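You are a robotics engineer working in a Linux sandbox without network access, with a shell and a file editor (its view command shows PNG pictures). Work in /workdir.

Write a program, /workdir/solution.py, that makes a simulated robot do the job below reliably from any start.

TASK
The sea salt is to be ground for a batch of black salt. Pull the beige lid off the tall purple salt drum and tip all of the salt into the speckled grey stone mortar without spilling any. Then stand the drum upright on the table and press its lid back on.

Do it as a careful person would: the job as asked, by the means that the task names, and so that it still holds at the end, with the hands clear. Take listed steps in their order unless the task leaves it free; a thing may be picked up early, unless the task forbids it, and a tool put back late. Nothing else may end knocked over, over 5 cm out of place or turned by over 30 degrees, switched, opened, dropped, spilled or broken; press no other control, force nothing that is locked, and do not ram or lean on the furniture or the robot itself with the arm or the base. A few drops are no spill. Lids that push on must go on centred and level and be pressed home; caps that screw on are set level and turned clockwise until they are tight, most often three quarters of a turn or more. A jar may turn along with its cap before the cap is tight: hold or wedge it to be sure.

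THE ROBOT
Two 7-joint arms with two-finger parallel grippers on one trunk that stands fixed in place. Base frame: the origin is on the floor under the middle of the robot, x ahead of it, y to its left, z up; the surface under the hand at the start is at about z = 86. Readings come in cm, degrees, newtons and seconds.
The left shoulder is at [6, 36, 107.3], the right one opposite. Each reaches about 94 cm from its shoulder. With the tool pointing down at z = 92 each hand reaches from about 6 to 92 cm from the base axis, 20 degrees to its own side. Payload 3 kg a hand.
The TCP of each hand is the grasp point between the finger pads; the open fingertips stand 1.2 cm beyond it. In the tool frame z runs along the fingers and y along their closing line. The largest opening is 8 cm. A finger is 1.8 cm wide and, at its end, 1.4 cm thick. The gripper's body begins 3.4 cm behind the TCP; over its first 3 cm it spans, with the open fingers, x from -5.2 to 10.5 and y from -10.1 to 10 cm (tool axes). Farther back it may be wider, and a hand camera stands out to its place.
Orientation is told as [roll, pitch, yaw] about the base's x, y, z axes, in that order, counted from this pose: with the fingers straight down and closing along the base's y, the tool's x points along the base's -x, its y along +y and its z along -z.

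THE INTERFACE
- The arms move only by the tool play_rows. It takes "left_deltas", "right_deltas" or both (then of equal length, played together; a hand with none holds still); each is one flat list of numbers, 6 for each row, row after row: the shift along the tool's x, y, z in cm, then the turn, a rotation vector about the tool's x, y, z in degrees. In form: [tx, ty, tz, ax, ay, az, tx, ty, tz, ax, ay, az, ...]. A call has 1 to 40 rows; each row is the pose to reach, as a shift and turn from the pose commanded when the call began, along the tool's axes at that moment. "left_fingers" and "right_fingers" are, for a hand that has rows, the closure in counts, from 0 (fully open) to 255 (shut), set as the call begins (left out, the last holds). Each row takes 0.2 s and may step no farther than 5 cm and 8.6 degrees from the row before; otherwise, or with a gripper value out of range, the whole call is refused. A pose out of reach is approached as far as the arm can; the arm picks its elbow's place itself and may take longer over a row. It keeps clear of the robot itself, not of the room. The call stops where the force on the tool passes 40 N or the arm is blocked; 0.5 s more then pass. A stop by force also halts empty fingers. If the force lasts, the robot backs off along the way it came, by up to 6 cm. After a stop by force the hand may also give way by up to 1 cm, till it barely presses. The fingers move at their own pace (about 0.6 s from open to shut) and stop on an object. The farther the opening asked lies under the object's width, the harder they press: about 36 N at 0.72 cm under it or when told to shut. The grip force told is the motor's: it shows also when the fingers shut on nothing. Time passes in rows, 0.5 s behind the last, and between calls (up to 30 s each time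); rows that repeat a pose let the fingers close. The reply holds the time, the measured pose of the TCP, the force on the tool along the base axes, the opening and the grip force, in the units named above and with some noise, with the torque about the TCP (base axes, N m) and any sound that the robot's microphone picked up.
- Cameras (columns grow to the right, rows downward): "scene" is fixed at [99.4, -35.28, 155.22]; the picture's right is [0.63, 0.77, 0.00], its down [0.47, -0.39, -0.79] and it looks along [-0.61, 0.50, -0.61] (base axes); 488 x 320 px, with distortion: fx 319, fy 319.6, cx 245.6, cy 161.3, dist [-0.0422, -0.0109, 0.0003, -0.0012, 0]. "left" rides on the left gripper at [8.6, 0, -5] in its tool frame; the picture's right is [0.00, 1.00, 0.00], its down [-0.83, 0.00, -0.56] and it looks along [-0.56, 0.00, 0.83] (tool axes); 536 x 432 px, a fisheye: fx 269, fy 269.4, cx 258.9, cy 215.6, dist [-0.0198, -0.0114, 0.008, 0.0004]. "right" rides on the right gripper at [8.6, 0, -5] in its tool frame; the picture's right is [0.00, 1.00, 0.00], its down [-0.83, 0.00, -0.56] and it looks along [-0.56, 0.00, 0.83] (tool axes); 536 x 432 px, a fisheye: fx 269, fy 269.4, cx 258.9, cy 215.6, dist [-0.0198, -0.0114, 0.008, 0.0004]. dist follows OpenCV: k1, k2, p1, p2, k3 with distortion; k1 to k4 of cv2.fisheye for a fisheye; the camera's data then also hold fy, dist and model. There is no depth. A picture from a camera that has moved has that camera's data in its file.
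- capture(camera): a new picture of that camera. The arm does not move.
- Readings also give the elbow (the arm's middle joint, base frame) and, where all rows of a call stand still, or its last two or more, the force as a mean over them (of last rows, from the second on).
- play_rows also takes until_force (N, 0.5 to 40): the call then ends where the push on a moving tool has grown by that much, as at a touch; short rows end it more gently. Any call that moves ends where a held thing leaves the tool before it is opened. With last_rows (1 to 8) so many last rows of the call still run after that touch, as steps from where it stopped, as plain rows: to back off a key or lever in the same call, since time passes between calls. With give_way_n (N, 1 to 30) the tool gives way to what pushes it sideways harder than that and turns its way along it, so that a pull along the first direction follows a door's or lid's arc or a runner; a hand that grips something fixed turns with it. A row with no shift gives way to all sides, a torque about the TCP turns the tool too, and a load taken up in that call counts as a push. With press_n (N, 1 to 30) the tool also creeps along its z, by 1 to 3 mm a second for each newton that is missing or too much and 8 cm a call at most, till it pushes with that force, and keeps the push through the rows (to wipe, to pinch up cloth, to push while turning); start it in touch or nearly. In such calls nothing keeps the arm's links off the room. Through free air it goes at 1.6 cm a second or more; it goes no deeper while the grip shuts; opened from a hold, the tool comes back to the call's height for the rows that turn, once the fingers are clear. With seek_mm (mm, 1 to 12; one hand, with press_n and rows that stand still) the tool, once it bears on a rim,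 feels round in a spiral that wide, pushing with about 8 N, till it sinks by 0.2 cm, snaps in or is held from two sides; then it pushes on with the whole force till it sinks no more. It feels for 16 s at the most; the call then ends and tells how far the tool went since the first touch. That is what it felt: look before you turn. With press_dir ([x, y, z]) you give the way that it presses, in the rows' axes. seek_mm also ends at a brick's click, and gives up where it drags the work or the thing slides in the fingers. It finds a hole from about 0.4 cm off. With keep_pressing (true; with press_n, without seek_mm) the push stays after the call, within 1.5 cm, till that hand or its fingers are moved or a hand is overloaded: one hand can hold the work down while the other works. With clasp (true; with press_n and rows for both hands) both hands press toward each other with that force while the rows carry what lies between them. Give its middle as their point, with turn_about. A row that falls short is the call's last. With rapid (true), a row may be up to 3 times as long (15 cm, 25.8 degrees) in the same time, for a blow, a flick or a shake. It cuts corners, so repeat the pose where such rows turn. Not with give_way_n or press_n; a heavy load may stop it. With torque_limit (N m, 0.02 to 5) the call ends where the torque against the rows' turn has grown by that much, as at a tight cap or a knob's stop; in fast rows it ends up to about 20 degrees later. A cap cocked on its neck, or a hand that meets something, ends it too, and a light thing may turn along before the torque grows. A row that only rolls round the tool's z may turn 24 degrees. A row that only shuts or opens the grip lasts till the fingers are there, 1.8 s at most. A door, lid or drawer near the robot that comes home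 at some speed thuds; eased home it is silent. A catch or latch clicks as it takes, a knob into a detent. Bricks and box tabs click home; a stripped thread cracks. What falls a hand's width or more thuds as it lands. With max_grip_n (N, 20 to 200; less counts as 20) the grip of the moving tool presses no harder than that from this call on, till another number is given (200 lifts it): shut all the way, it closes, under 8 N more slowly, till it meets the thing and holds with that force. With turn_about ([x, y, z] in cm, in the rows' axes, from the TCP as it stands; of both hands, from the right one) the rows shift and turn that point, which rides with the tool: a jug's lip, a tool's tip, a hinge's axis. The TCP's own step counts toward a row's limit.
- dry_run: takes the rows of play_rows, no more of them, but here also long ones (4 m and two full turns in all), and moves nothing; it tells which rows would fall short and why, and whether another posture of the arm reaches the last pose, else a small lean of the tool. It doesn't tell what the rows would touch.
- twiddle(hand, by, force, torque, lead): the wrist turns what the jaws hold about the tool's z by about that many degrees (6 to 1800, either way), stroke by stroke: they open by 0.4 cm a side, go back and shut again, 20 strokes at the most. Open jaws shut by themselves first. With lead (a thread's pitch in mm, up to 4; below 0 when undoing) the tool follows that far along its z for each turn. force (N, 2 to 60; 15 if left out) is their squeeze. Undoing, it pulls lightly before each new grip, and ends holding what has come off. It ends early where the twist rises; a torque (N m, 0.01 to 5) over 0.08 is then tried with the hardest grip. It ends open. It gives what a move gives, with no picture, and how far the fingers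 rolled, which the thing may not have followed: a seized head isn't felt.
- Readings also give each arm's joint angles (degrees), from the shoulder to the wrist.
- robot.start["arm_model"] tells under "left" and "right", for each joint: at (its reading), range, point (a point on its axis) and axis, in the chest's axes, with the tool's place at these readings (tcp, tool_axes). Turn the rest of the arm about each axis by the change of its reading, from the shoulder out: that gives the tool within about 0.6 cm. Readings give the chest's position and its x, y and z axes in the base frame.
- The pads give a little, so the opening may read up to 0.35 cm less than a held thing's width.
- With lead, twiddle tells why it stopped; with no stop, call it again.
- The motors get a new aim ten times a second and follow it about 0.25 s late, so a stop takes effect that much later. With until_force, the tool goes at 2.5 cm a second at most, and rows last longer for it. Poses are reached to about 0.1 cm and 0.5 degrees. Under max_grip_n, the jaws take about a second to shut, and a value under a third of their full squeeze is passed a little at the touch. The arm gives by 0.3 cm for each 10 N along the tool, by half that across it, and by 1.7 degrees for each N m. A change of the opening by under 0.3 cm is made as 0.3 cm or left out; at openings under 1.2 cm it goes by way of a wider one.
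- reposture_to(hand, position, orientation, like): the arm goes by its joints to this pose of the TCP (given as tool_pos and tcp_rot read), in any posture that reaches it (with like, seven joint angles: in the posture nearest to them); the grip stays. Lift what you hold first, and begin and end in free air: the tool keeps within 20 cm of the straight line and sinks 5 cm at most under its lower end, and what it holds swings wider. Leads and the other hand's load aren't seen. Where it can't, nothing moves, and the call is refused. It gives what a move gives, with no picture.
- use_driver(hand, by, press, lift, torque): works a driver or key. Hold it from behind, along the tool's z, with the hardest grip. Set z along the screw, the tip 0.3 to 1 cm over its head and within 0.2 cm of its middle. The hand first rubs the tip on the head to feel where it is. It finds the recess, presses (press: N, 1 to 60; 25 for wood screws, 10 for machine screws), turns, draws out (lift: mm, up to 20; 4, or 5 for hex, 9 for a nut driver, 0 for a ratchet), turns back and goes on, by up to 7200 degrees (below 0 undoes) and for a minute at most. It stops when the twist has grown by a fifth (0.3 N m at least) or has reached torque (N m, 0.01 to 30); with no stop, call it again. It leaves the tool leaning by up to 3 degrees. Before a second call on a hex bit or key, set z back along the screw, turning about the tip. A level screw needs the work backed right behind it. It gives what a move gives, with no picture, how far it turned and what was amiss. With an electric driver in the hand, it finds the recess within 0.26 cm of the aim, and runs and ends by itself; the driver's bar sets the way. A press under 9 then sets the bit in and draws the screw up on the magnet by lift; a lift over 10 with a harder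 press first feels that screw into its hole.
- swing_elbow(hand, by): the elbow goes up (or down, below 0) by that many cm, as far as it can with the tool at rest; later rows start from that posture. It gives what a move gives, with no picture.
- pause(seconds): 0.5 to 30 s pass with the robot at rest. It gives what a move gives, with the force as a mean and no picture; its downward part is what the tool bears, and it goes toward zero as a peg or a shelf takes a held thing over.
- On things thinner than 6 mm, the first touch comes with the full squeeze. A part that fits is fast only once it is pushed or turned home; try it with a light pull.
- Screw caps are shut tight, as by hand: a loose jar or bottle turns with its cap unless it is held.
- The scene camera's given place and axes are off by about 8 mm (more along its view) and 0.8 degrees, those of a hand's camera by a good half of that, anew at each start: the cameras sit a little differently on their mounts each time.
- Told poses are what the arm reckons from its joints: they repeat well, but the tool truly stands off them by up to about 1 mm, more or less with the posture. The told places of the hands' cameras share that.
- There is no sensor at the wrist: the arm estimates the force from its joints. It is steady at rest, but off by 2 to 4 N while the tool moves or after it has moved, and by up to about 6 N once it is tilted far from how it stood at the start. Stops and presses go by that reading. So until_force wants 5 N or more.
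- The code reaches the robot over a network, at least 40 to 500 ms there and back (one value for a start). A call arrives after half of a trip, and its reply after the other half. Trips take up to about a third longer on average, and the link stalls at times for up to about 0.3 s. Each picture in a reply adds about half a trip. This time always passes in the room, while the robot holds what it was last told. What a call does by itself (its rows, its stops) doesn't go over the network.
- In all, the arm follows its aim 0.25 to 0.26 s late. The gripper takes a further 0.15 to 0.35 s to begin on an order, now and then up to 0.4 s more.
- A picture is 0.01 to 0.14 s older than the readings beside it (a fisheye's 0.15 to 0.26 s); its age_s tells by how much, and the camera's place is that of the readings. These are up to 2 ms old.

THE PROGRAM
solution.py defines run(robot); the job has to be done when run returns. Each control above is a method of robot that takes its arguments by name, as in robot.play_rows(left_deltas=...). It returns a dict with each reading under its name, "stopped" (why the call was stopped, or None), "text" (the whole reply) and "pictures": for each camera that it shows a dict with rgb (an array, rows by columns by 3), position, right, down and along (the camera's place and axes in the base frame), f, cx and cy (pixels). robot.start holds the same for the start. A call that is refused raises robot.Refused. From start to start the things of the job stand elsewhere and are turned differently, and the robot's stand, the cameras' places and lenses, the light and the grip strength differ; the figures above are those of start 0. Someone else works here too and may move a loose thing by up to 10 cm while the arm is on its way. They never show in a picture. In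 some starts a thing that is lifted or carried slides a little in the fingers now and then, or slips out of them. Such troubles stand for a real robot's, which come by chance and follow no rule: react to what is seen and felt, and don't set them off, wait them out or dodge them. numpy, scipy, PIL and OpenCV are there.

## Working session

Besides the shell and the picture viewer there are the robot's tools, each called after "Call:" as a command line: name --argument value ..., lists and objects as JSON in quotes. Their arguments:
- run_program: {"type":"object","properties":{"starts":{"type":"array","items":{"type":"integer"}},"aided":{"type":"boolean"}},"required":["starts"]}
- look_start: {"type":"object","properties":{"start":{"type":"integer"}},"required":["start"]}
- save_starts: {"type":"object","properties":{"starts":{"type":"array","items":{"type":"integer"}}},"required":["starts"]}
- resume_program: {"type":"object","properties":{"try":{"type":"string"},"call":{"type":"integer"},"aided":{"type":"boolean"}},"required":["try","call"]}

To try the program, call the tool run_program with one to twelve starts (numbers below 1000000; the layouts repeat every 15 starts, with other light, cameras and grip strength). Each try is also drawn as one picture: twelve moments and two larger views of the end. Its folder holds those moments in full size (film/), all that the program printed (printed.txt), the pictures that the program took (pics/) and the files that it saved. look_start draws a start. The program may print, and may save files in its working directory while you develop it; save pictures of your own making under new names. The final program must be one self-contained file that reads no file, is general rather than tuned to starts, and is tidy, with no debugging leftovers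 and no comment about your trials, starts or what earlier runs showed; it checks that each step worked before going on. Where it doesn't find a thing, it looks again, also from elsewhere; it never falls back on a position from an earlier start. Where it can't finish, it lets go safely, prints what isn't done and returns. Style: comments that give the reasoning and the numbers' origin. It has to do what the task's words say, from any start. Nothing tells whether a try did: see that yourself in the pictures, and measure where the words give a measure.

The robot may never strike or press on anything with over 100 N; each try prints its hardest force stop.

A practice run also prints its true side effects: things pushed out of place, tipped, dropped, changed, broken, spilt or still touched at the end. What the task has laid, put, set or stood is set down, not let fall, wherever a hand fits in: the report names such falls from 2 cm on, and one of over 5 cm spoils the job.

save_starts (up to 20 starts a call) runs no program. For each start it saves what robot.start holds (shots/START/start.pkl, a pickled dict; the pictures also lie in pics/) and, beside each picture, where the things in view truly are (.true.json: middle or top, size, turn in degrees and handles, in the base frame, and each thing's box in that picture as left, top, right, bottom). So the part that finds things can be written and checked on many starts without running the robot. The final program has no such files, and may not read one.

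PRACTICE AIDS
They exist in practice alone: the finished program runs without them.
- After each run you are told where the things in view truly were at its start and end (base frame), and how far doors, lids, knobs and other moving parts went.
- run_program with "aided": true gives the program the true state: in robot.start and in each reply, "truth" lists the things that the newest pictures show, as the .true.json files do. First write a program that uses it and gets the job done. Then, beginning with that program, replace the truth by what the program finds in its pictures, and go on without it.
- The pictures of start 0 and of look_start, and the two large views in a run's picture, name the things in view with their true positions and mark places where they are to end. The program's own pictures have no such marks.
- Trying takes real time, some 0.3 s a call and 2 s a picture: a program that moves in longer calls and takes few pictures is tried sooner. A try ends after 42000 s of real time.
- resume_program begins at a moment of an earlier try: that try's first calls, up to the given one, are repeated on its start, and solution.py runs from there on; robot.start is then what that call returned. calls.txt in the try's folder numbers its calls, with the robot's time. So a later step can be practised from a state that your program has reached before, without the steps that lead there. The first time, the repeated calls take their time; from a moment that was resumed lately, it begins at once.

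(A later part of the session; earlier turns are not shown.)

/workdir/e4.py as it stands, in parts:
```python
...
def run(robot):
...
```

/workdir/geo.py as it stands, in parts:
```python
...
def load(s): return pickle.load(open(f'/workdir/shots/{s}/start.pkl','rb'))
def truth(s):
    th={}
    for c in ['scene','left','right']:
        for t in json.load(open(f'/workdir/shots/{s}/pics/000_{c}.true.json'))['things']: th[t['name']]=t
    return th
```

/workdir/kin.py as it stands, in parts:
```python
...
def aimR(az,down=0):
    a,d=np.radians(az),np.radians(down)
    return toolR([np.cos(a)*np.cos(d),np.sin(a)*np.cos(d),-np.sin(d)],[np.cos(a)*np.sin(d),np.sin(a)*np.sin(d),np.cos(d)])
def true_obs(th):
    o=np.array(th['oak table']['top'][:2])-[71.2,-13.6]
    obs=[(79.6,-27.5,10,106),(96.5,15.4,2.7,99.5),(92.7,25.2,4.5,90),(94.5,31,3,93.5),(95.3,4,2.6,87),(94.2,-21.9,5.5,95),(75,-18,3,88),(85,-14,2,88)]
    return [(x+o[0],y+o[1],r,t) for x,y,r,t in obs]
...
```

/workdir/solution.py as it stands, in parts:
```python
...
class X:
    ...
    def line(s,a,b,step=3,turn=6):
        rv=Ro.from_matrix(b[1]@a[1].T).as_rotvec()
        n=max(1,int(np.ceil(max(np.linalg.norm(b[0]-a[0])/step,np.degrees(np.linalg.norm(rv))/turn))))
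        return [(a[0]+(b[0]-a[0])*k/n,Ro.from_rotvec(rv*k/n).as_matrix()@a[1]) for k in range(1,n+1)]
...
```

View /workdir/v.png

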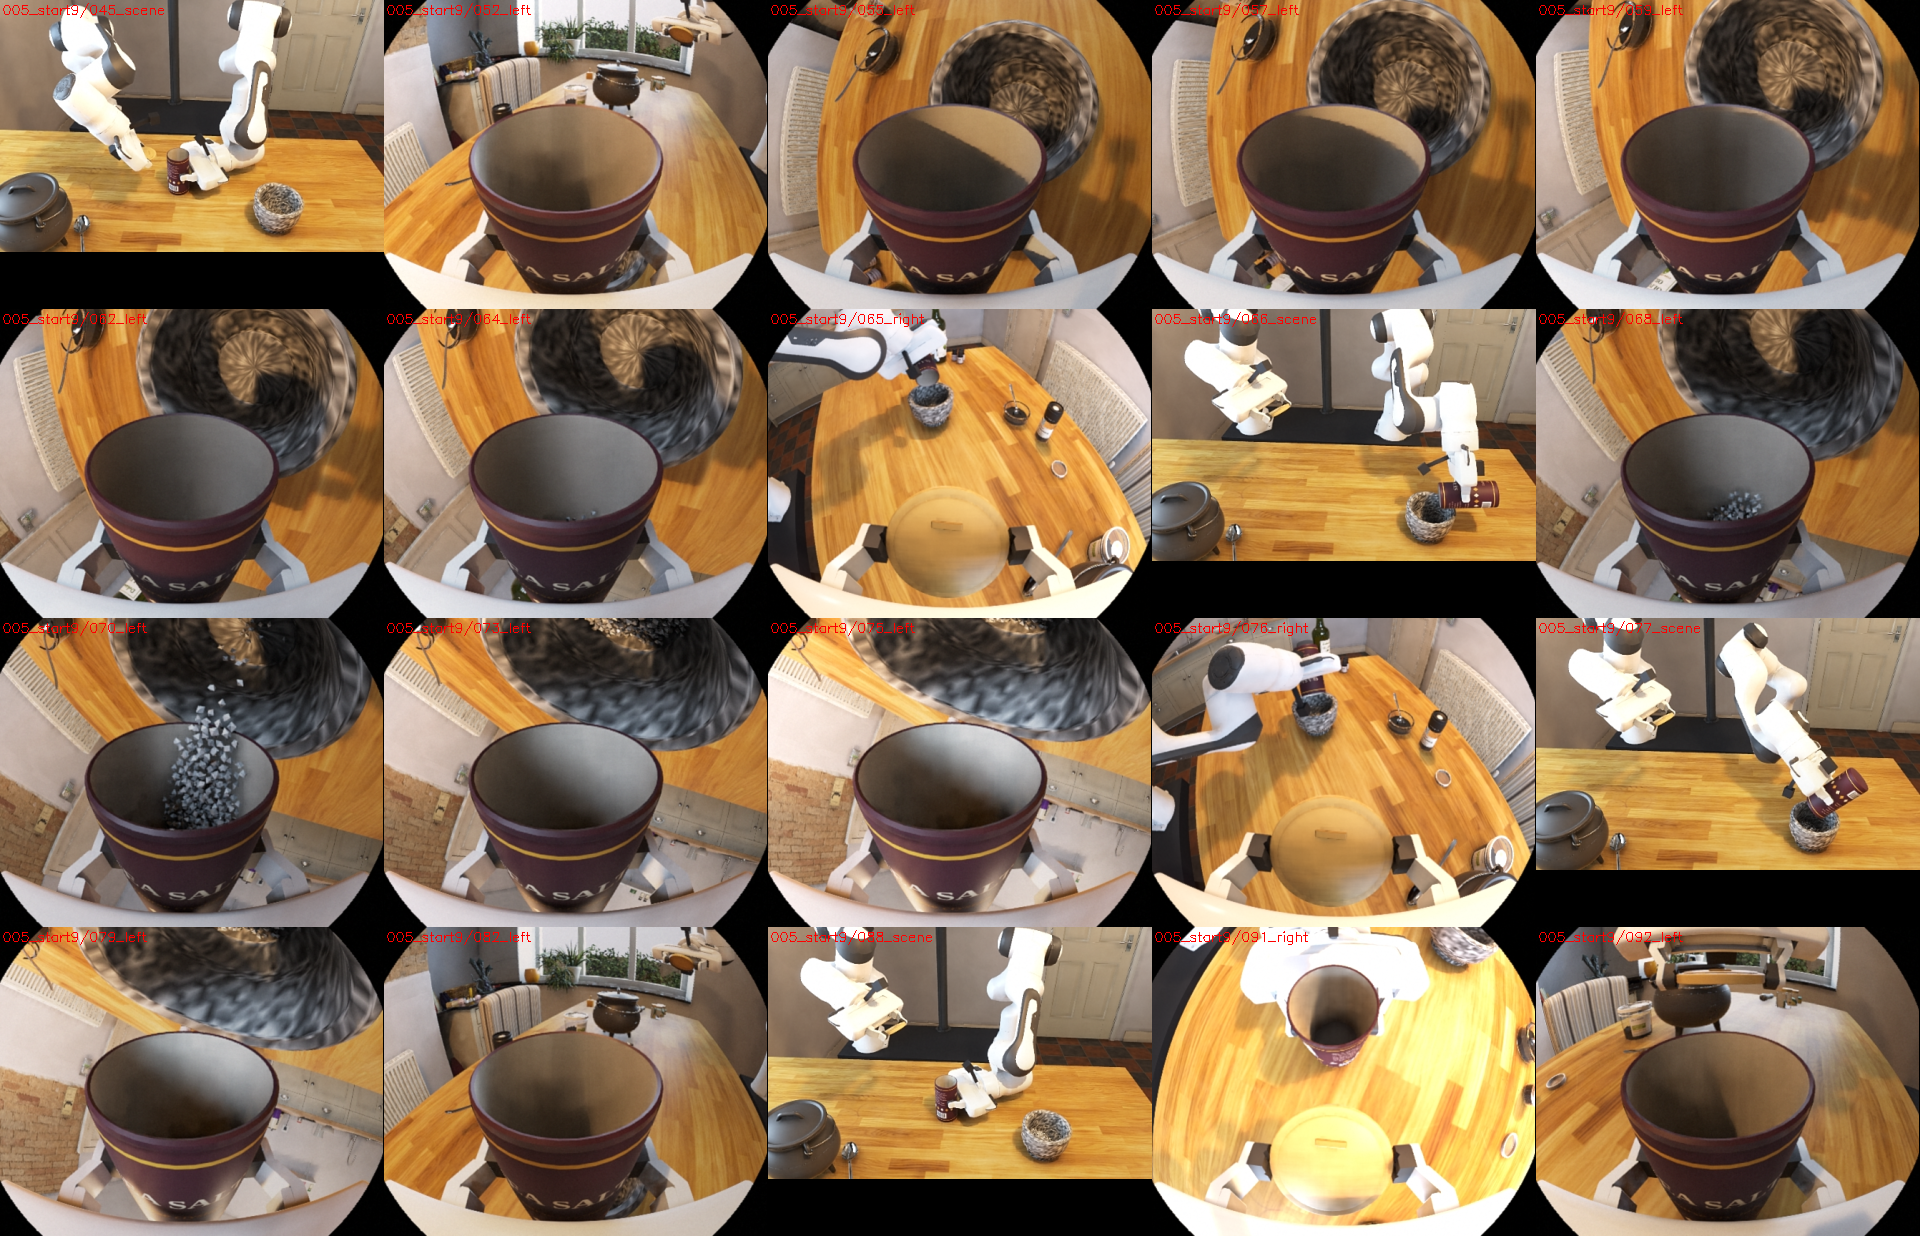

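```bash
mkdir -p /workdir/src; cd /workdir/src; cat > p1_head.py <<'E'
"""Pull the lid off the salt drum, tip the salt into the mortar, and shut the drum again.

The left hand holds the drum from the side and pours; the right hand takes the lid from
the opposite side and keeps it until it goes back on.  Every move near the table is first
tried on a model of the arm, against a map of the table made from this start's pictures.
Lengths are in cm, angles in degrees, forces in N, all in the base frame unless said.
"""
import warnings
from collections import namedtuple

import cv2
import numpy as np
from scipy import ndimage
from scipy.optimize import least_squares
from scipy.spatial.transform import Rotation

# Sizes of the things of the job, as measured on them.
TABLE_Z = 86.0
DRUM_RADIUS, DRUM_HEIGHT = 3.3, 13.6
LID_RADIUS = 3.5
LID_MIDDLE = 13.6          # of the lid's rim, over the drum's foot, when it is home
LID_TOP = 13.9
MORTAR_RADIUS, MORTAR_HEIGHT = 6.5, 9.0

UP = np.array([0.0, 0.0, 1.0])
OPEN, SHUT = 0, 255


class Trouble(Exception):
    """The job can't go on; the message says why."""


# ---------------------------------------------------------------------------- poses

# A place p and axes R (as columns); both may carry leading axes for many poses at once.
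Pose = namedtuple("Pose", "p R")
TOOL_AT_REST = np.diag([-1.0, 1.0, -1.0])   # the tool's axes at roll = pitch = yaw = 0


def about_z(angle):
    c, s = np.cos(np.radians(angle)), np.sin(np.radians(angle))
    R = np.zeros(np.shape(angle) + (3, 3))
    R[..., 0, 0], R[..., 0, 1], R[..., 1, 0], R[..., 1, 1], R[..., 2, 2] = c, -s, s, c, 1
    return R


def about_y(angle):
    c, s = np.cos(np.radians(angle)), np.sin(np.radians(angle))
    R = np.zeros(np.shape(angle) + (3, 3))
    R[..., 0, 0], R[..., 0, 2], R[..., 2, 0], R[..., 2, 2], R[..., 1, 1] = c, s, -s, c, 1
    return R


def inverse(R):
    return np.swapaxes(R, -1, -2)


def turned(R, v):
    return (R @ np.asarray(v, float)[..., None])[..., 0]


def to_turn(R):
    """Rotation vector, in degrees."""
    return Rotation.from_matrix(R).as_rotvec(degrees=True)


def from_turn(turn):
    return Rotation.from_rotvec(turn, degrees=True).as_matrix()


def aim(heading, dip=0.0):
    """Tool axes with the fingers along a heading, dipped below level, and the camera on top."""
    return about_z(heading) @ about_y(np.asarray(dip) + 90.0) @ about_z(180.0)


def heading_of(R):
    """The heading that aim() was given: the closing line stays level, so it tells."""
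    return np.degrees(np.arctan2(R[..., 0, 1], -R[..., 1, 1]))


def level(heading):
    return about_z(heading)[..., 0]


def on_table(xy, height=0.0):
    xy = np.asarray(xy, float)[..., :2]
    return np.concatenate([xy, np.zeros_like(xy[..., :1])], -1) + np.multiply.outer(TABLE_Z + np.asarray(height), UP)


def shifted(pose, by):
    return Pose(pose.p + by, pose.R)


def pick(pose, index):
    return Pose(pose.p[index], pose.R[index])


def way(*corners, step=3.0, turn=6.0):
    """Poses along straight legs from the first corner (left out) to the last."""
    poses = []
    for a, b in zip(corners, corners[1:]):
        rotation = to_turn(b.R @ inverse(a.R))
        count = max(1, int(np.ceil(max(np.linalg.norm(b.p - a.p, axis=-1).max() / step,
                                       np.linalg.norm(rotation, axis=-1).max() / turn))))
        poses += [Pose(a.p + (b.p - a.p) * share, from_turn(rotation * share) @ a.R)
                  for share in np.arange(1, count + 1) / count]
    return poses


E
cat > p2_arm.py <<'E'
# ---------------------------------------------------------------------------- the arms

# The right arm, with the link lengths and ranges of robot.start["arm_model"].  The left
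# arm at the same joint readings is its mirror image.
SHOULDER = np.array([6.0, -36.0, 107.3])
UPPER_ARM = np.array([8.25, 0.0, 31.6])
FOREARM = np.array([-8.25, 0.0, 38.4])
WRIST_TO_TCP = np.array([-8.8, 0.0, 20.7])
JOINT_LOW = np.array([-164.0, -99, -164, 6, -164, -33, -209])
JOINT_HIGH = np.array([164.0, 99, 164, 174, 164, 179, 119])
STRETCHED = np.degrees(np.arctan2(8.25, 31.6) + np.arctan2(8.25, 38.4))   # elbow, at full reach
MIRROR = np.array([1.0, -1.0, 1.0])

# Balls that cover the arm: joint (from 0), place in that joint's frame, radius.  The hand's
# follow the outline given for the gripper; the others are fitted to pictures of the arm.
BALLS = np.array(
    [(1, 0, 0, 12, 6.5), (2, 0, 0, 20, 6.5), (2, 4, 0, 26, 6.5),                      # upper arm
     (3, 0, 0, 0, 6.5), (3, 0, 5, 0, 5.7), (3, 0, -5, 0, 5.7),                        # elbow
     (3, -8.25, 0, 8, 6), (3, -8.25, 0, 14, 5.8), (4, 0, 0, -21, 5.7),                # forearm
     (4, 0, 4.5, -16, 4.6), (4, 0, 7.5, -11, 3.8), (4, 0, 8.5, -6, 4),
     (4, 0, 8.2, 0, 5), (4, 0, 3, 0, 5), (4, 0, -0.8, 0, 5), (5, -4, 0, -1, 4.6),     # wrist
     (5, -8.8, 0, -4, 4.7), (5, -8.8, 0, 1, 4.7), (5, -8.8, 0, 5.5, 4.7),
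     (6, 0, 0, -13, 4.5), (6, 0, -5, -12.3, 3.6), (6, 0, -7.5, -12.3, 2.8),           # flange
     (6, 0, 7, -11.5, 1.8),
     (6, -4, 0, -6.7, 2.2), (6, 9.3, 0, -6.5, 1.9), (6, 6, 0, -8.3, 1)]               # cameras
    + [(6, 0, y, -5.5, 2.4) for y in np.linspace(-8, 8, 7)]                           # gripper
    + [(6, 0, y, -8.3, 3.1) for y in np.linspace(-7.4, 7.4, 6)]
    + [(6, 0, y, z, 1.5) for y, z in ((4.7, 0), (-4.7, 0), (5.6, -2), (-5.6, -2))])   # fingers
BALL_RADII = BALLS[:, 4]


def as_right(hand, pose):
    """Mirrors a pose of the left hand into one of the right hand, and back."""
    return Pose(pose.p * MIRROR, pose.R * np.outer(MIRROR, MIRROR)) if hand == "left" else pose


def joint_frames(q):
    """Origins and axes of the right arm's seven joints; the last origin is the TCP."""
    q = np.asarray(q, float)
    axes = [about_z(q[..., 0])]
    for k in range(1, 7):
        axes.append(axes[-1] @ (about_y if k % 2 else about_z)(q[..., k]))
    elbow = SHOULDER + axes[2] @ UPPER_ARM
    wrist = elbow + axes[3] @ FOREARM
    shoulder = np.broadcast_to(SHOULDER, elbow.shape)
    origins = [shoulder, shoulder, shoulder, elbow, wrist, wrist, wrist + axes[5] @ WRIST_TO_TCP]
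    return np.stack(origins, -2), np.stack(axes, -3)


def tool_pose(hand, q):
    origins, axes = joint_frames(q)
    return as_right(hand, Pose(origins[..., 6, :], axes[..., 6, :, :]))


def arm_balls(hand, q):
    origins, axes = joint_frames(q)
    joint = BALLS[:, 0].astype(int)
    centres = origins[..., joint, :] + turned(axes[..., joint, :, :], BALLS[:, 1:4])
    return centres * MIRROR if hand == "left" else centres


def joint_room(q):
    """Degrees left to the nearest joint limit, or to an all but stretched elbow."""
    return np.minimum(np.minimum(q - JOINT_LOW, JOINT_HIGH - q).min(-1), q[..., 3] - STRETCHED)


def postures(hand, pose, spacing=4.0):
    """All postures that reach a pose, with the last joint sampled at this spacing."""
    pose = as_right(hand, pose)
    q7 = np.arange(JOINT_LOW[6] + spacing / 2, JOINT_HIGH[6], spacing)
    R6 = pose.R @ about_z(-q7)
    wrist = pose.p - SHOULDER - R6 @ WRIST_TO_TCP
    # The wrist's distance fixes the elbow; its direction, seen from the forearm and from
    # the hand, fixes joints 5 and 6; the shoulder makes up the rest.
    a, b = np.linalg.norm(UPPER_ARM), np.linalg.norm(FOREARM)
    bend = ((wrist ** 2).sum(-1) - a * a - b * b) / (2 * a * b)
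    q4 = np.degrees(np.arccos(np.clip(bend, -1, 1))) + STRETCHED
    from_arm, from_hand = about_y(-q4) @ UPPER_ARM + FOREARM, turned(inverse(R6), wrist)
    sine = -from_hand[:, 1] / from_arm[:, 0]
    exists = (np.abs(bend) < 1) & (np.abs(sine) <= 1)
    roll = np.degrees(np.arcsin(np.clip(sine, -1, 1)))
    found = []
    for q5 in (roll, (360 - roll) % 360 - 180):
        q6 = np.degrees(np.arctan2(from_arm[:, 0] * np.cos(np.radians(q5)), from_arm[:, 2])
                        - np.arctan2(from_hand[:, 0], from_hand[:, 2]))
        q6 = (q6 + 100) % 360 - 100
        R3 = R6 @ about_y(-q6) @ about_z(-q5) @ about_y(-q4)
        for sign in (1, -1):
            q1 = np.degrees(np.arctan2(sign * R3[:, 1, 2], sign * R3[:, 0, 2]))
            q2 = sign * np.degrees(np.arccos(np.clip(R3[:, 2, 2], -1, 1)))
            q3 = np.degrees(np.arctan2(sign * R3[:, 2, 1], -sign * R3[:, 2, 0]))
            found.append(np.c_[q1, q2, q3, q4, q5, q6, q7][exists])
    found = np.vstack(found)
    # Postures with the shoulder or the upper arm turned backwards are long to get into.
    return found[(joint_room(found) > 0) & (np.abs(found[:, 0]) < 100) & (np.abs(found[:, 2]) < 110)]


def follow(hand, q, poses):
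    """The postures that play_rows goes through: it takes the least joint motion each time.

    q holds one first posture for each candidate; gives (candidate, pose, joint) and how
    far each candidate stays off its poses.
    """
    q, path, miss = np.array(q, float), [], np.zeros(len(q))
    for pose in poses:
        goal = as_right(hand, pose)
        for share in (0.5, 1.0, 1.0):
            origins, axes = joint_frames(q)
            spin = np.stack([axes[:, k, :, 1 if k % 2 else 2] for k in range(7)], 1)
            jacobian_t = np.concatenate([np.cross(spin, origins[:, 6:] - origins) / 100, spin], -1)
            error = np.concatenate([(goal.p - origins[:, 6]) / 100,
                                    np.radians(to_turn(goal.R @ inverse(axes[:, 6])))], -1)
            damped = inverse(jacobian_t) @ jacobian_t + 1e-6 * np.eye(6)
            q = q + share * np.degrees((jacobian_t @ np.linalg.solve(damped, error[..., None]))[..., 0])
        miss = np.maximum(miss, 100 * np.linalg.norm(error, axis=-1))
        path.append(q)
    return np.stack(path, 1), miss


# ---------------------------------------------------------------------------- clearance

# The part of the room that is mapped, in cells of 1 cm: all that the hands can get near.
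MAP_X, MAP_Y, MAP_Z = np.arange(25.0, 116), np.arange(-60.0, 81), TABLE_Z + np.arange(0.0, 45)


class Room:
    """Distances to the table, the mapped clutter, upright cylinders and the other arm."""

    def __init__(self, clutter, cylinders=(), other_arm=None):
        self.clutter, self.cylinders, self.other_arm = clutter, cylinders, other_arm

    def gap(self, centres, radii, table=True):
        """Least clearance of balls; their last axis is taken together."""
        cell = np.moveaxis(centres - [MAP_X[0], MAP_Y[0], MAP_Z[0]], -1, 0)
        gap = ndimage.map_coordinates(self.clutter, cell, order=1, mode="constant", cval=50.0)
        if table:
            gap = np.minimum(gap, centres[..., 2] - TABLE_Z)
        for xy, radius, height in self.cylinders:
            beside = np.linalg.norm(centres[..., :2] - xy, axis=-1) - radius
            above = centres[..., 2] - TABLE_Z - height
            gap = np.minimum(gap, np.hypot(np.maximum(beside, 0), np.maximum(above, 0))
                             + np.minimum(np.maximum(beside, above), 0))
        if self.other_arm is not None:
            squares = (centres ** 2).sum(-1)
            for centre, radius in zip(self.other_arm, BALL_RADII):
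                gap = np.minimum(gap, np.sqrt(np.abs(squares - 2 * centres @ centre + centre @ centre)) - radius)
        return (gap - radii).min(-1)


def drum_outline(grip):
    """Points on the drum's foot, waist and mouth, in the frame of the hand that has it."""
    ring = DRUM_RADIUS * level(np.arange(0, 360, 30))
    points = np.vstack([ring + UP * height for height in np.linspace(0, DRUM_HEIGHT, 5)])
    return grip.p + points @ grip.R.T


# A move is acceptable from the least figures on, and no better beyond the ample ones.
# 0.7 cm is over twice the error of a place seen from near by, and the balls are generous.
LEAST_GAP, AMPLE_GAP = 0.7, 2.0
LEAST_JOINT_ROOM, AMPLE_JOINT_ROOM = 5.0, 20.0
LARGEST_JOINT_STEP = 18.0      # in one row; more means that the arm is near a singularity


def rate(hand, q, poses, room, load=None):
    """Merit (0 to 1, or -inf) of going through poses from each posture, and the last postures.

    load holds points on a held thing, in the tool's frame, for all or for each candidate.
    """
    path, miss = follow(hand, q, poses)
    steps = np.abs(np.diff(np.concatenate([np.asarray(q)[:, None], path], 1), axis=1)).max((1, 2))
    joints = joint_room(path).min(1)
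    sound = (miss < 0.5) & (steps < LARGEST_JOINT_STEP) & (joints > LEAST_JOINT_ROOM)
    gap = np.zeros(len(path))
    for part in np.array_split(np.flatnonzero(sound), 1 + sound.sum() // 200):
        if len(part):
            gap[part] = room.gap(arm_balls(hand, path[part]), BALL_RADII).min(1)
        if len(part) and load is not None:
            tool = tool_pose(hand, path[part])
            held = np.broadcast_to(load, (len(path),) + load.shape[-2:])[part, None]
            points = tool.p[:, :, None] + held @ inverse(tool.R)
            gap[part] = np.minimum(gap[part], room.gap(points, 0.0, table=False).min(1))
    merit = np.minimum(gap / AMPLE_GAP, 1) * (0.5 + 0.5 * np.minimum(joints / AMPLE_JOINT_ROOM, 1))
    return np.where(sound & (gap > LEAST_GAP), merit, -np.inf), path[:, -1]


E
cat > ../t1.py <<'E'
exec(open('src/p1_head.py').read()+open('src/p2_arm.py').read())
import kin
print(np.abs(aim(-65,20)-kin.aimR(-65,20)).max(),heading_of(aim(-65,20)),heading_of(aim(120,90)))
P=Pose(np.array([60,10,94.]),aim(-65));Q=postures('left',P);print(len(Q),np.abs(tool_pose('left',Q).p-P.p).max())
print(on_table([[1,2],[3,4]],np.array([1,2])),on_table([1,2],3))
E
cd ..; python3 t1.py
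```

```text
1.2895694383059948e-16 -65.0 120.00000000000001
21 2.842170943040401e-14
[[ 1.  2. 87.]
 [ 3.  4. 88.]] [ 1.  2. 89.]
```

```bash
cd /workdir/src; sed -i 's/^LEAST_GAP, AMPLE_GAP = 0.7, 2.0/LEAST_GAP, AMPLE_GAP = 0.7, 1.8/' p2_arm.py; cat > p3_plan.py <<'E'
# ---------------------------------------------------------------------------- planning

def grip_of(dip, height, depth):
    """The drum's foot and axes in the frame of a hand that has it at this dip and height.

    depth is how far the drum's axis lies beyond the TCP.
    """
    R = aim(0.0, dip)
    return Pose(R.T @ (depth * R[:, 2] - height * UP), R.T)


def holding(grip, foot, axes):
    """The tool pose that puts the held drum's foot there, with these axes."""
    R = axes @ inverse(grip.R)
    return Pose(foot - turned(R, grip.p), R)


# The pads reach from 0.55 behind the TCP to 1.15 beyond it, and the palm is 3.4 behind it.
# With the axis 0.45 beyond the TCP the drum is on the pads and 0.55 clear of the palm; a dip
# brings the palm's edge nearer, so it is slight.  At 8 cm the wrist clears the table by 3.
SIDE_GRIPS = [grip_of(0, 8.0, 0.45), grip_of(0, 9.3, 0.45), grip_of(8, 8.0, 0.6), grip_of(8, 9.3, 0.6)]
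# Grips at the top, as deep as the palm allows: only to fetch the drum out of a tight place.
TOP_GRIPS = [grip_of(90, 11.4, 0.3), grip_of(70, 11.8, 0.3), grip_of(50, 13.3, 0.3), grip_of(30, 13.3, 0.3)]
STAND_OFF = 3.0        # from here the open fingers pass the lid with over 1 cm to either side
HOVER = 14.0           # over the grip: the whole hand is above the lid and sees the drum
CARRY_LIFTS = (2.0, MORTAR_HEIGHT + 2.5)     # just off the table, or over the mortar

LID_DIP = 55.0         # the lid hand leans away from the other hand's camera, and its own looks down
LID_PULL = 3.0         # the two arms give by about 1.8 cm before 25 N are reached
LID_AWAY = 10.0        # back from the drum, so that the lid hand's camera looks into it

POUR_LOOK, POUR_SLOW, POUR_END = 60.0, 85.0, 140.0    # tilts; salt lies at rest up to 25 degrees
LIP_OVER_RIM = 1.5
LIP_SHORT = 2.0        # of the mortar's middle: the grains fly on by about that much
LIP_SHORT_TO_LOOK = 8.0     # the drum hides nothing of the mortar from there


def grasp_corners(grasp):
    """Hover, stand-off and grasp pose."""
    near = shifted(grasp, -STAND_OFF * grasp.R[..., 2])
    return shifted(near, HOVER * UP), near, grasp


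def lid_pose(xy, heading):
    """The right hand on the seated lid.  It faces the left hand, so both centre the drum alike."""
    R = aim(heading + 180.0, LID_DIP)
    return Pose(on_table(xy, LID_MIDDLE) - 0.3 * R[..., 2], R)    # the pads' middle is 0.3 beyond the TCP


def lid_corners(seated):
    """From the seated lid up, and back out of the other hand's way."""
    off = shifted(seated, LID_PULL * UP)
    away = shifted(off, -LID_AWAY * level(heading_of(seated.R)))
    return seated, off, away, shifted(away, 12.0 * UP - 6.0 * level(heading_of(seated.R)))


def pour_pose(grip, mortar, heading, skew, tilt, short=LIP_SHORT):
    """The left hand with the drum tipped toward heading + skew, all of it above the mortar's rim."""
    toward = level(heading + skew)
    tip = from_turn(np.cross(UP, toward) * tilt)
    height = MORTAR_HEIGHT + LIP_OVER_RIM + DRUM_HEIGHT * max(np.cos(np.radians(tilt)), 0.0)
    lip = on_table(mortar, height) - short * toward
    return holding(grip, lip - turned(tip, DRUM_HEIGHT * UP + DRUM_RADIUS * toward), tip @ about_z(heading))


def pour_approach(grip, mortar, heading, skew):
    """From upright before the mortar to the tilt at which the hand's camera sees it."""
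    return [pour_pose(grip, mortar, heading, skew, tilt, LIP_SHORT_TO_LOOK)
            for tilt in np.arange(0.0, POUR_LOOK + 1, 5.0)]


def pour_tipping(grip, mortar, heading, skew, spacing=5.0):
    """On from there: the lip is in its place before the salt can begin to run."""
    return [pour_pose(grip, mortar, heading, skew, tilt,
                      np.interp(tilt, (POUR_LOOK, POUR_LOOK + 15), (LIP_SHORT_TO_LOOK, LIP_SHORT)))
            for tilt in np.arange(POUR_LOOK + spacing, POUR_END + spacing / 2, spacing)]


def plan_pour(q, grip, mortar, room, headings=np.arange(-110.0, -29, 10), skews=(-45.0, -30.0, -15.0, 0.0)):
    """Merit, heading and skew of the best pour from a posture with the drum on the table.

    The drum tips away from the hand, which so stays above it and clear of the mortar.
    """
    heading, skew = (a.ravel() for a in np.meshgrid(headings, skews))
    now = tool_pose("left", np.tile(q, (len(heading), 1)))
    approach = pour_approach(grip, mortar, heading, skew)
    poses = way(now, shifted(now, CARRY_LIFTS[1] * UP), approach[0], step=4.0) + approach[1:]
    merit, _ = rate("left", np.tile(q, (len(heading), 1)), poses + pour_tipping(grip, mortar, heading, skew), room)
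    best = np.argmax(merit - 1e-3 * np.abs(heading - heading_of(now.R)) - 1e-3 * np.abs(skew + 25))
    return merit[best], heading[best], skew[best]


def plan_lid(xy, heading, room):
    """Merit of the right hand's way to the lid, and its posture at the start of that way."""
    corners = lid_corners(lid_pose(xy, heading))
    q = postures("right", corners[0], spacing=8.0)
    if not len(q):
        return -np.inf, None
    merit, ends = rate("right", q, way(*corners, step=4.0), room)
    best = np.argmax(merit - 1e-3 * np.abs(ends[:, 2]))     # of equals, the one with the elbow on top
    return merit[best], ends[best]


def work_places(drum, mortar, room, is_table, count=5):
    """Places (x, y, heading) to open and shut the drum at, with room for both hands; best first.

    Headings round -65 put the forearm along the closing line, so that its roll does the pour.
    """
    spots = np.array([drum] + [(x, y) for x in np.arange(46.0, 74, 3) for y in np.arange(-14.0, 35, 3)])
    spots = spots[is_table(spots) & (room.gap(on_table(spots, 3.0)[:, None], DRUM_RADIUS, table=False) > 2.0)]
    options = []
    for xy in spots:
        for heading in (-80.0, -65.0, -50.0):
            corners = grasp_corners(holding(SIDE_GRIPS[0], on_table(xy), about_z(heading)))
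            q = postures("left", corners[2], spacing=12.0)
            q = q[(joint_room(q) > AMPLE_JOINT_ROOM) & (q[:, 4] > 0)]
            if len(q):
                balls = arm_balls("left", q[np.argmin(np.abs(q[:, 2]))])
                gap = min(room.gap(balls + corner.p - corners[2].p, BALL_RADII, table=False) for corner in corners[1:])
                # Room counts most; then short ways for the open and for the shut drum.
                cost = (8 * max(4.0 - gap, 0) + 0.3 * np.linalg.norm(xy - mortar)
                        + 0.3 * np.linalg.norm(xy - drum) + 0.1 * abs(heading + 65) + 0.5 * max(xy[0] - 64, 0))
                if gap > 1.5:
                    options.append((cost, *xy, heading))
    places = []
    for _, x, y, heading in sorted(options):
        if all(np.hypot(x - p[0], y - p[1]) > 7 for p in places) and plan_lid((x, y), heading, room)[0] > 0.7:
            places.append((x, y, heading))
            if len(places) == count:
                break
    return np.array(places).reshape(-1, 3)


def carry_corners(start, goal, lift):
    lift = np.multiply.outer(lift, UP)
    return start, shifted(start, lift), shifted(goal, lift), goal


Carry = namedtuple("Carry", "merit which place heading lift")


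def plan_carry(hand, q, grips, places, mortar, room, to_keep):
    """The best way to take the drum, upright, to a work place, from any of several holds.

    With to_keep the same hold must also serve for the lid and the pour; without, the drum is
    let go there, and the hand may keep its heading.  Gives None where there is no way.
    """
    which, spot, lift, swing = (a.ravel() for a in np.meshgrid(
        np.arange(len(q)), np.arange(len(places)), CARRY_LIFTS, (0.0,) if to_keep else (-25.0, 0.0, 25.0)))
    if not len(which):
        return None
    grip = pick(grips, which)
    start = tool_pose(hand, q[which])
    heading = places[spot, 2] if to_keep else heading_of(start.R) + swing
    goal = holding(grip, on_table(places[spot]), about_z(heading))
    load = np.array([drum_outline(pick(grips, k)) for k in range(len(q))])[which]
    merit, ends = rate(hand, q[which], way(*carry_corners(start, goal, lift), step=4.0), room, load)
    merit = merit - 0.03 * spot - 0.005 * lift
    for k in np.argsort(-merit)[:12]:
        if merit[k] == -np.inf:
            break
        leaves = rate(hand, ends[k:k + 1], way(*grasp_corners(pick(goal, k))[::-1]), room)[0][0] > 0
        if leaves and (not to_keep or plan_pour(ends[k], pick(grip, k), mortar, room)[0] > 0.6):
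            return Carry(merit[k], which[k], places[spot[k], :2], heading[k], lift[k])
    return None


Grasp = namedtuple("Grasp", "hand grip heading hover_posture to_keep")


def grasps(hand, grip_list, drum, room, count=40):
    """The best few ways to take the drum: merits, grips, headings, postures at and over it."""
    style, heading, q = [], [], []
    for k, grip in enumerate(grip_list):
        for angle in np.arange(-180.0, 180, 5 if grip_list is SIDE_GRIPS else 15):
            found = postures(hand, holding(grip, on_table(drum), about_z(angle)), spacing=6.0)
            found = found[joint_room(found) > LEAST_JOINT_ROOM]
            if len(found):
                gap = np.minimum(room.gap(arm_balls(hand, found), BALL_RADII), AMPLE_GAP)
                order = np.argsort(-gap - 0.02 * np.minimum(joint_room(found), 30) + 0.002 * np.abs(found[:, 2]))
                for i in order[gap[order] > LEAST_GAP][:6:2]:
                    style, heading, q = style + [k], heading + [angle], q + [found[i]]
    if not q:
        return None
    style, heading, q = np.array(style), np.array(heading), np.array(q)
    grips = pick(Pose(*(np.array(part) for part in zip(*grip_list))), style)
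    merit, hover = rate(hand, q, way(*grasp_corners(tool_pose(hand, q))[::-1], step=2.0), room)
    merit = merit - 0.04 * style       # the grips are listed best first
    return merit, grips, heading, q, hover


def plan_grasp(drum, mortar, places, rooms):
    """How to take the drum: if it can be done, with the hold that serves for the whole job."""
    for hand, grip_list, to_keep in (("left", SIDE_GRIPS, True), ("left", TOP_GRIPS, False), ("left", SIDE_GRIPS, False),
                                     ("right", TOP_GRIPS, False), ("right", SIDE_GRIPS, False)):
        found = grasps(hand, grip_list, drum, rooms[hand])
        if found is None:
            continue
        merit, grips, heading, q, hover = found
        if to_keep:
            merit = np.where(q[:, 4] > 0, merit - 1e-3 * np.abs(heading + 65), -np.inf)   # the pour's wrist
        order = [k for k in np.argsort(-merit) if merit[k] > 0][:60]
        for batch in (order[i:i + 10] for i in range(0, len(order), 10)):
            carry = plan_carry(hand, q[batch], pick(grips, batch), places, mortar, rooms[hand], to_keep)
            if carry is not None and carry.merit > 0.2:
                k = batch[carry.which]
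                return Grasp(hand, pick(grips, k), heading[k], hover[k], to_keep)
    return None


E
cat > ../t2.py <<'E'
exec(open('src/p1_head.py').read()+open('src/p2_arm.py').read()+open('src/p3_plan.py').read())
import kin,geo,time,sys
np.set_printoptions(precision=0,suppress=True,linewidth=200)
def true_clutter(th):
    X,Y=np.meshgrid(MAP_X,MAP_Y,indexing='ij');H=np.zeros_like(X)
    for x,y,r,t in kin.true_obs(th): H=np.maximum(H,(np.hypot(X-x,Y-y)<r+.5)*(t-86+.5))
    return ndimage.distance_transform_edt(~(MAP_Z-86<H[...,None]))-.5
def test(D,M,th,cl,tag):
    t0=time.time();room=Room(cl,[(M,6.5,9)]);tx=th['oak table']['top'][0]
    pl=work_places(D,M,room,lambda p:p[:,0]>tx-42+8);t1=time.time()
    g=plan_grasp(D,M,pl,{'left':room,'right':room})
    if g is None: print(tag,D,M,'NONE',len(pl));return
    c=grasp_corners(holding(g.grip,on_table(D),about_z(g.heading)));m,q=rate(g.hand,g.hover_posture[None],way(*c),room)
    ca=plan_carry(g.hand,q,pick(g.grip,None),pl,M,room,g.to_keep)
    print(tag,D,M,g.hand,g.to_keep,'head',g.heading,'dip %.0f'%np.degrees(np.arcsin(-g.grip.R[2,2])),'h %.1f'%(c[2].p[2]-86),'merit %.2f'%m[0],q[0],ca and ('%.2f'%ca.merit,ca.place,int(ca.heading),int(ca.lift)),'t %.1f %.1f'%(t1-t0,time.time()-t1))
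if __name__=='__main__':
  for s in range(15):
    th=geo.truth(s);test(np.array(th['salt drum']['centre'][:2]),np.array(th['mortar']['centre'][:2]),th,true_clutter(th),s)
E
cd ..; python3 t2.py
```

```text
0 [61. 12.] [57. 28.] left False head -180.0 dip 90 h 11.7 merit 1.00 [ 33.  15. -10. 114.   3.  52.  22.] ('0.99', array([46.,  4.]), 154, 2) t 0.2 0.4
1 [69. 22.] [60. -0.] left True head -65.0 dip -0 h 8.0 merit 1.00 [ 41.  44. -50. 120. 129. 102.  40.] ('0.99', array([64., 16.]), -65, 2) t 0.2 0.4
2 [60. -4.] [72. 20.] left True head -65.0 dip -0 h 8.0 merit 1.00 [-16.  38.  46. 121. 129.  51.   4.] ('0.99', array([58., -2.]), -65, 2) t 0.2 0.3
3 [72.  0.] [44.  6.] left True head -65.0 dip -0 h 8.0 merit 1.00 [ 16.  38.   4. 104. 126.  63.  28.] ('0.99', array([64., 13.]), -65, 2) t 0.3 0.3
4 [95. 10.] [81. 35.] left True head -35.0 dip -0 h 9.3 merit 0.69 [ 17.  71.  -5.  43. 141.  31.  40.] ('0.91', array([64., 19.]), -65, 11) t 0.2 0.2
5 [86.  4.] [60. 25.] left True head -80.0 dip -0 h 8.0 merit 1.00 [ 10.  69.  -0.  52. 101.  73.  58.] ('0.94', array([52., 34.]), -65, 11) t 0.2 0.2
6 [69. -4.] [70. 19.] left False head -15.0 dip 70 h 12.1 merit 1.00 [  48.   32.  -18.   94.    5.   36. -164.] ('0.99', array([58., -5.]), -39, 2) t 0.2 0.3
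7 [86. 10.] [69. 10.] left True head -85.0 dip -0 h 9.3 merit 0.74 [ 22.  81. -48.  43. 139.  95.  70.] ('0.94', array([61., 19.]), -65, 11) t 0.2 0.2
8 [73.  7.] [56. 23.] left True head -100.0 dip -0 h 8.0 merit 1.00 [-18.  60.  36.  79.  62.  75.  52.] ('0.94', array([52., 34.]), -65, 11) t 0.2 0.3
9 [67. 11.] [78. 39.] left True head -65.0 dip -0 h 8.0 merit 1.00 [ 44.  35. -37. 123. 132.  88.  34.] ('0.99', array([64., 16.]), -65, 2) t 0.2 0.3
10 [ 63. -10.] [72. 18.] left True head -65.0 dip -0 h 8.0 merit 1.00 [  4.  39.  31. 109. 134.  51.  10.] ('0.99', array([58., -5.]), -65, 2) t 0.2 0.4
11 [87. 17.] [59. 24.] left True head -50.0 dip -0 h 9.3 merit 0.99 [ 26.  53. -27.  84. 138.  68.  46.] ('0.94', array([52., 34.]), -65, 11) t 0.2 0.3
12 [84.  2.] [52. 13.] left True head -65.0 dip -0 h 8.0 merit 1.00 [ 38.  61. -34.  77. 139.  74.  52.] ('0.99', array([64., 25.]), -80, 2) t 0.2 0.3
13 [88. 16.] [61. 21.] left True head -55.0 dip -0 h 8.0 merit 1.00 [-28.  74.  60.  73.  72.  30.  40.] ('0.94', array([52., 31.]), -65, 11) t 0.2 0.2
14 [63. -1.] [67. 34.] left True head -60.0 dip -0 h 8.0 merit 1.00 [-26.  46.  55. 117. 128.  43.  -2.] ('0.99', array([63., -1.]), -65, 2) t 0.2 0.3
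```

```bash
cd /workdir/src; cat > p5_robot.py <<'E'
# ---------------------------------------------------------------------------- the robot

class Stopped(Trouble):
    """A move ended before its last row."""


def other(hand):
    return "right" if hand == "left" else "left"


class Body:
    """The robot's controls in terms of poses in the base frame, and its newest readings."""

    def __init__(self, robot):
        self.robot, self.now, self.heard = robot, robot.start, ""
        # Rows count from the commanded pose, which no reading tells, so it is kept here.
        self.commanded = {hand: self.pose(hand) for hand in ("left", "right")}

    def pose(self, hand):
        turn = Rotation.from_euler("xyz", self.now[f"{hand}_tcp_rot"], degrees=True)
        return Pose(np.array(self.now[f"{hand}_tool_pos"]), turn.as_matrix() @ TOOL_AT_REST)

    def joints(self, hand):
        return np.array(self.now[f"{hand}_joint angles"])

    def force(self, hand):
        return np.array(self.now[f"{hand}_contact_force"])

    def opening(self, hand):
        return self.now[f"{hand}_finger_gap"]

    def note(self, reply):
        self.now = reply
        self.heard += "".join(line for line in reply["text"].splitlines() if line.startswith("heard"))

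    def play(self, hand, poses, fingers=None, **options):
        """Goes through the poses.  With until_force a stop is an answer (True), else a fault."""
        for first in range(0, len(poses), 40):
            base, rows = self.commanded[hand], poses[first:first + 40]
            options[f"{hand}_deltas"] = [float(value) for pose in rows for value in
                                         (*(base.R.T @ (pose.p - base.p)), *to_turn(base.R.T @ pose.R))]
            if fingers is not None:
                options[f"{hand}_fingers"] = fingers
            self.note(self.robot.play_rows(**options))
            why = self.now["stopped"] or ("out of reach" if "out of reach" in self.now["text"] else None)
            self.commanded[hand] = self.pose(hand) if why else rows[-1]
            if why and "until_force" in options and "as was asked" in why:
                return True
            if why:
                raise Stopped(f"the {hand} hand's move ended early: {why}")
        return False

    def move(self, hand, *corners, step=3.0, turn=6.0, **options):
        return self.play(hand, way(self.commanded[hand], *corners, step=step, turn=turn), **options)

    def set_fingers(self, hand, closure, **options):
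        # Six rows: up to 0.75 s till the gripper begins; a further 0.5 s follow each call.
        self.play(hand, [self.commanded[hand]] * 6, closure, **options)

    def swing(self, hand, goal, room):
        """Goes by the joints to a posture, over a way that is clear on the model."""
        start = self.joints(hand)
        share = np.linspace(0, 1, 41)[:, None]
        # Leaning the shoulder back half way there raises the hand over what is in between.
        ways = [start + (goal - start) * share - np.sin(np.pi * share) * [0, back, 0, 0, 0, 0, 0] for back in (0, 12, 24, 40)]
        gaps = [room.gap(arm_balls(hand, q), BALL_RADII) if joint_room(q).min() > 0 else np.zeros(1) for q in ways]
        best = int(np.argmax([min(gap[4:-4].min(initial=gap.min() + 2), 5.0) for gap in gaps]))
        if gaps[best].min() < LEAST_GAP:
            raise Trouble(f"there is no clear way for the {hand} arm")
        # In legs of 40 degrees at most, the arm can't stray far from the way that was checked.
        legs = int(np.ceil(np.abs(np.diff(ways[best], axis=0)).max() + 1e-6))
        for q in ways[best][np.linspace(0, 40, legs + 1).round().astype(int)[1:]]:
            pose = tool_pose(hand, q)
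            with warnings.catch_warnings():
                warnings.simplefilter("ignore")     # a level hand is at the pole of these angles
                angles = Rotation.from_matrix(pose.R @ TOOL_AT_REST).as_euler("xyz", degrees=True)
            self.note(self.robot.reposture_to(hand=hand, position=pose.p.tolist(),
                                              orientation=angles.tolist(), like=q.tolist()))
            self.commanded[hand] = self.pose(hand) if self.now["stopped"] else pose
            if self.now["stopped"]:
                raise Stopped(f"the {hand} arm's swing ended early: {self.now['stopped']}")

    def swing_to(self, hand, pose, room):
        """The same, to the roomy posture for a pose that is nearest to the present one."""
        q = postures(hand, pose)
        if not len(q):
            raise Trouble(f"the {hand} hand can't reach {pose.p.round()}")
        cost = np.linalg.norm(q - self.joints(hand), axis=1) + 10 * np.maximum(AMPLE_JOINT_ROOM - joint_room(q), 0)
        self.swing(hand, q[np.argmin(cost)], room)

    def pause(self, seconds):
        self.note(self.robot.pause(seconds=seconds))

    def picture(self, camera):
        return self.robot.capture(camera=camera)["pictures"][camera]


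E
cat > dev_job1.py <<'E'
import pickle
def true_obs(th):
    o=np.array(th['oak table']['top'][:2])-[71.2,-13.6]
    obs=[(79.6,-27.5,10,106),(96.5,15.4,2.7,99.5),(92.7,25.2,4.5,90),(94.5,31,3,93.5),(95.3,4,2.6,87),(94.2,-21.9,5.5,95),(75,-18,3,88),(85,-14,2,88)]
    return [(x+o[0],y+o[1],r,t) for x,y,r,t in obs]
def true_clutter(th):
    X,Y=np.meshgrid(MAP_X,MAP_Y,indexing='ij');H=np.zeros_like(X)
    for x,y,r,t in true_obs(th): H=np.maximum(H,(np.hypot(X-x,Y-y)<r+.5)*(t-86+.5))
    return ndimage.distance_transform_edt(~(MAP_Z-86<H[...,None]))-.5
SURVEY={"left":[Pose(np.array([64.,24,124]),aim(-65,55))],"right":[Pose(np.array([62.,-10,126]),aim(90,55)),Pose(np.array([48.,-26,126]),aim(55,30))]}
def run(robot):
    np.set_printoptions(precision=1,suppress=True,linewidth=200)
    b=Body(robot);th={t['name']:t for t in robot.start['truth']};log=[('start',dict(robot.start),dict(th))]
    cl=true_clutter(th);tx=th['oak table']['top'][0]
    def look(cam,tag):
        r=robot.capture(camera=cam);old=dict(th);th.update({t['name']:t for t in r.get('truth',[])})
        log.append((tag,{**b.now,'pictures':r['pictures']},{t['name']:t for t in r.get('truth',[])}))
        for n,t in th.items():
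            if 'centre' in t and n in old and 'salt' not in n and np.linalg.norm(np.subtract(t['centre'],old[n]['centre']))>.3: print('MOVED',tag,n,old[n]['centre'],t['centre'])
        return {t['name'] for t in r.get('truth',[])}
    def rel(hand,name,tag,seen):
        if name not in seen:print(tag,name,'not seen');return
        p=b.pose(hand);t=th[name];print(tag,'t',b.now['t'],name,t['centre'],'in hand',p.R.T@(np.array(t['centre'])-p.p),'tilt',t['tilt'],'gap',b.opening(hand),b.now[hand+'_grasp_force'],b.heard);b.heard=''
    drum=lambda:np.array(th['salt drum']['centre'][:2]);mortar=lambda:np.array(th['mortar']['centre'][:2])
    def room(hand,withdrum=False): return Room(cl,[(mortar(),6.5,9)]+[(drum(),3.5,14)]*withdrum,arm_balls(other(hand),b.joints(other(hand))))
    try:
        D0=drum()
        b.move('left',Pose(np.array([55.,35,128]),TOOL_AT_REST))
        for h in('right','left'):
            for p in SURVEY[h]: b.swing_to(h,p,room(h,1));look(h,'survey')
        look('scene','survey')
        for attempt in range(5):
            D=drum()
            if np.linalg.norm(D-D0)>.3 and attempt==0:print('MOVED drum in survey',D0,D)
            bare=Room(cl,[(mortar(),6.5,9)])
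            places=work_places(D,mortar(),bare,lambda p:p[:,0]>tx-42+8)
            g=plan_grasp(D,mortar(),places,{'left':room('left'),'right':room('right')})
            h=g.hand;print('grasp',h,g.heading,g.to_keep,g.hover_posture);M=mortar()
            c=grasp_corners(holding(g.grip,on_table(D),about_z(g.heading)))
            b.swing(h,g.hover_posture,room(h,1));print('  got',b.joints(h));look(h,'hover');look('scene','hover')
            if np.linalg.norm(drum()-D)>.3 or np.linalg.norm(mortar()-M)>.3: print('MOVED at hover',D,drum());continue
            b.move(h,c[1]);look(h,'near')
            if np.linalg.norm(drum()-D)>.3: print('MOVED at near',D,drum());b.move(h,c[0]);continue
            b.move(h,c[2],step=1);b.set_fingers(h,SHUT);rel(h,'salt drum','gripped',look(h,'gripped'))
            ca=plan_carry(h,b.joints(h)[None],pick(g.grip,None),places,mortar(),room(h),g.to_keep)
            goal=holding(g.grip,on_table(ca.place),about_z(ca.heading));cc=carry_corners(c[2],goal,ca.lift);print('carry',ca)
            b.move(h,cc[1],cc[2],step=2);rel(h,'salt drum','carried',look(h,'carried'))
            b.move(h,shifted(goal,1.2*UP));b.move(h,shifted(goal,-UP),step=.3,until_force=6);print('  down',b.pose(h).p-goal.p)
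            rel(h,'salt drum','stood',look(h,'stood'))
            if g.to_keep:break
            b.set_fingers(h,OPEN);b.move(h,*grasp_corners(goal)[1::-1]);look(h,'released');D0=drum()
        seat=lid_pose(ca.place,ca.heading);lc=lid_corners(seat);m,q=plan_lid(ca.place,ca.heading,Room(cl,[(mortar(),6.5,9)]))
        b.swing('right',q,room('right',1));look('right','lid_high');b.move('right',lc[2],lc[1]);look('right','lid_over');b.move('right',seat,step=1)
        b.set_fingers('right',SHUT);rel('right','salt drum lid','lid gripped',look('right','lid_gripped'))
        b.move('right',lc[1],step=.3);rel('right','salt drum lid','lid off',look('right','lid_off'));rel('left','salt drum','lid off',look('left','lid_off'))
        b.move('right',lc[2]);look('right','full');look('left','open');b.move('right',lc[3]);rel('right','salt drum lid','lid away',look('right','lid_away'))
        m,hd,sk=plan_pour(b.joints('left'),g.grip,mortar(),room('left'));print('pour',m,hd,sk)
        M=mortar();ap=pour_approach(g.grip,M,hd,sk);up=shifted(goal,CARRY_LIFTS[1]*UP)
        b.move('left',up,*ap,step=2);rel('left','salt drum','pour look',look('left','pour_look'))
        M=mortar();tp=pour_tipping(g.grip,M,hd,sk,1.0)
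        b.move('left',*tp[2:25:2],step=1.5);look('left','pour85');b.move('left',*tp[25:]);b.pause(1.5);rel('left','salt drum','poured',look('left','poured'));look('scene','poured')
        b.move('left',*tp[::-5],ap[-1]);look('left','after_pour');b.move('left',*ap[::-1],up);rel('left','salt drum','back',look('left','back'))
        b.move('left',shifted(goal,1.2*UP));b.move('left',shifted(goal,-UP),step=.3,until_force=6);print('  down',b.pose('left').p-goal.p)
        rel('left','salt drum','stood',look('left','stood2'))
        b.move('right',lc[2]);look('right','empty');b.move('right',lc[1],shifted(seat,1.5*UP));rel('right','salt drum lid','lid over',look('right','lid_back'));look('left','lid_back')
        for k in range(12):
            b.move('right',shifted(seat,(.3-.25*k)*UP),step=.3)
            if 'snap' in b.heard or b.force('right')[2]>30:break
        print('press',b.force('right'),b.pose('right').p-seat.p,b.heard)
        b.move('right',seat);b.set_fingers('right',OPEN);b.move('right',*lc[1:]);look('left','shut')
        b.set_fingers('left',OPEN);b.move('left',*grasp_corners(goal)[1::-1]);look('left','end');print('end',th['salt drum'],th['salt drum lid'])
    except Trouble as e:
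        print('TROUBLE',e,'t',b.now['t'],b.now['left_tool_pos'],b.now['right_tool_pos'],b.heard)
        for c in('left','right','scene'):look(c,'trouble')
        print(th['salt drum'],th['salt drum lid'])
    finally: pickle.dump(log,open('log.pkl','wb'))
E
cat p1_head.py p2_arm.py p3_plan.py p5_robot.py dev_job1.py > ../solution.py
```

```text
(no output)
```

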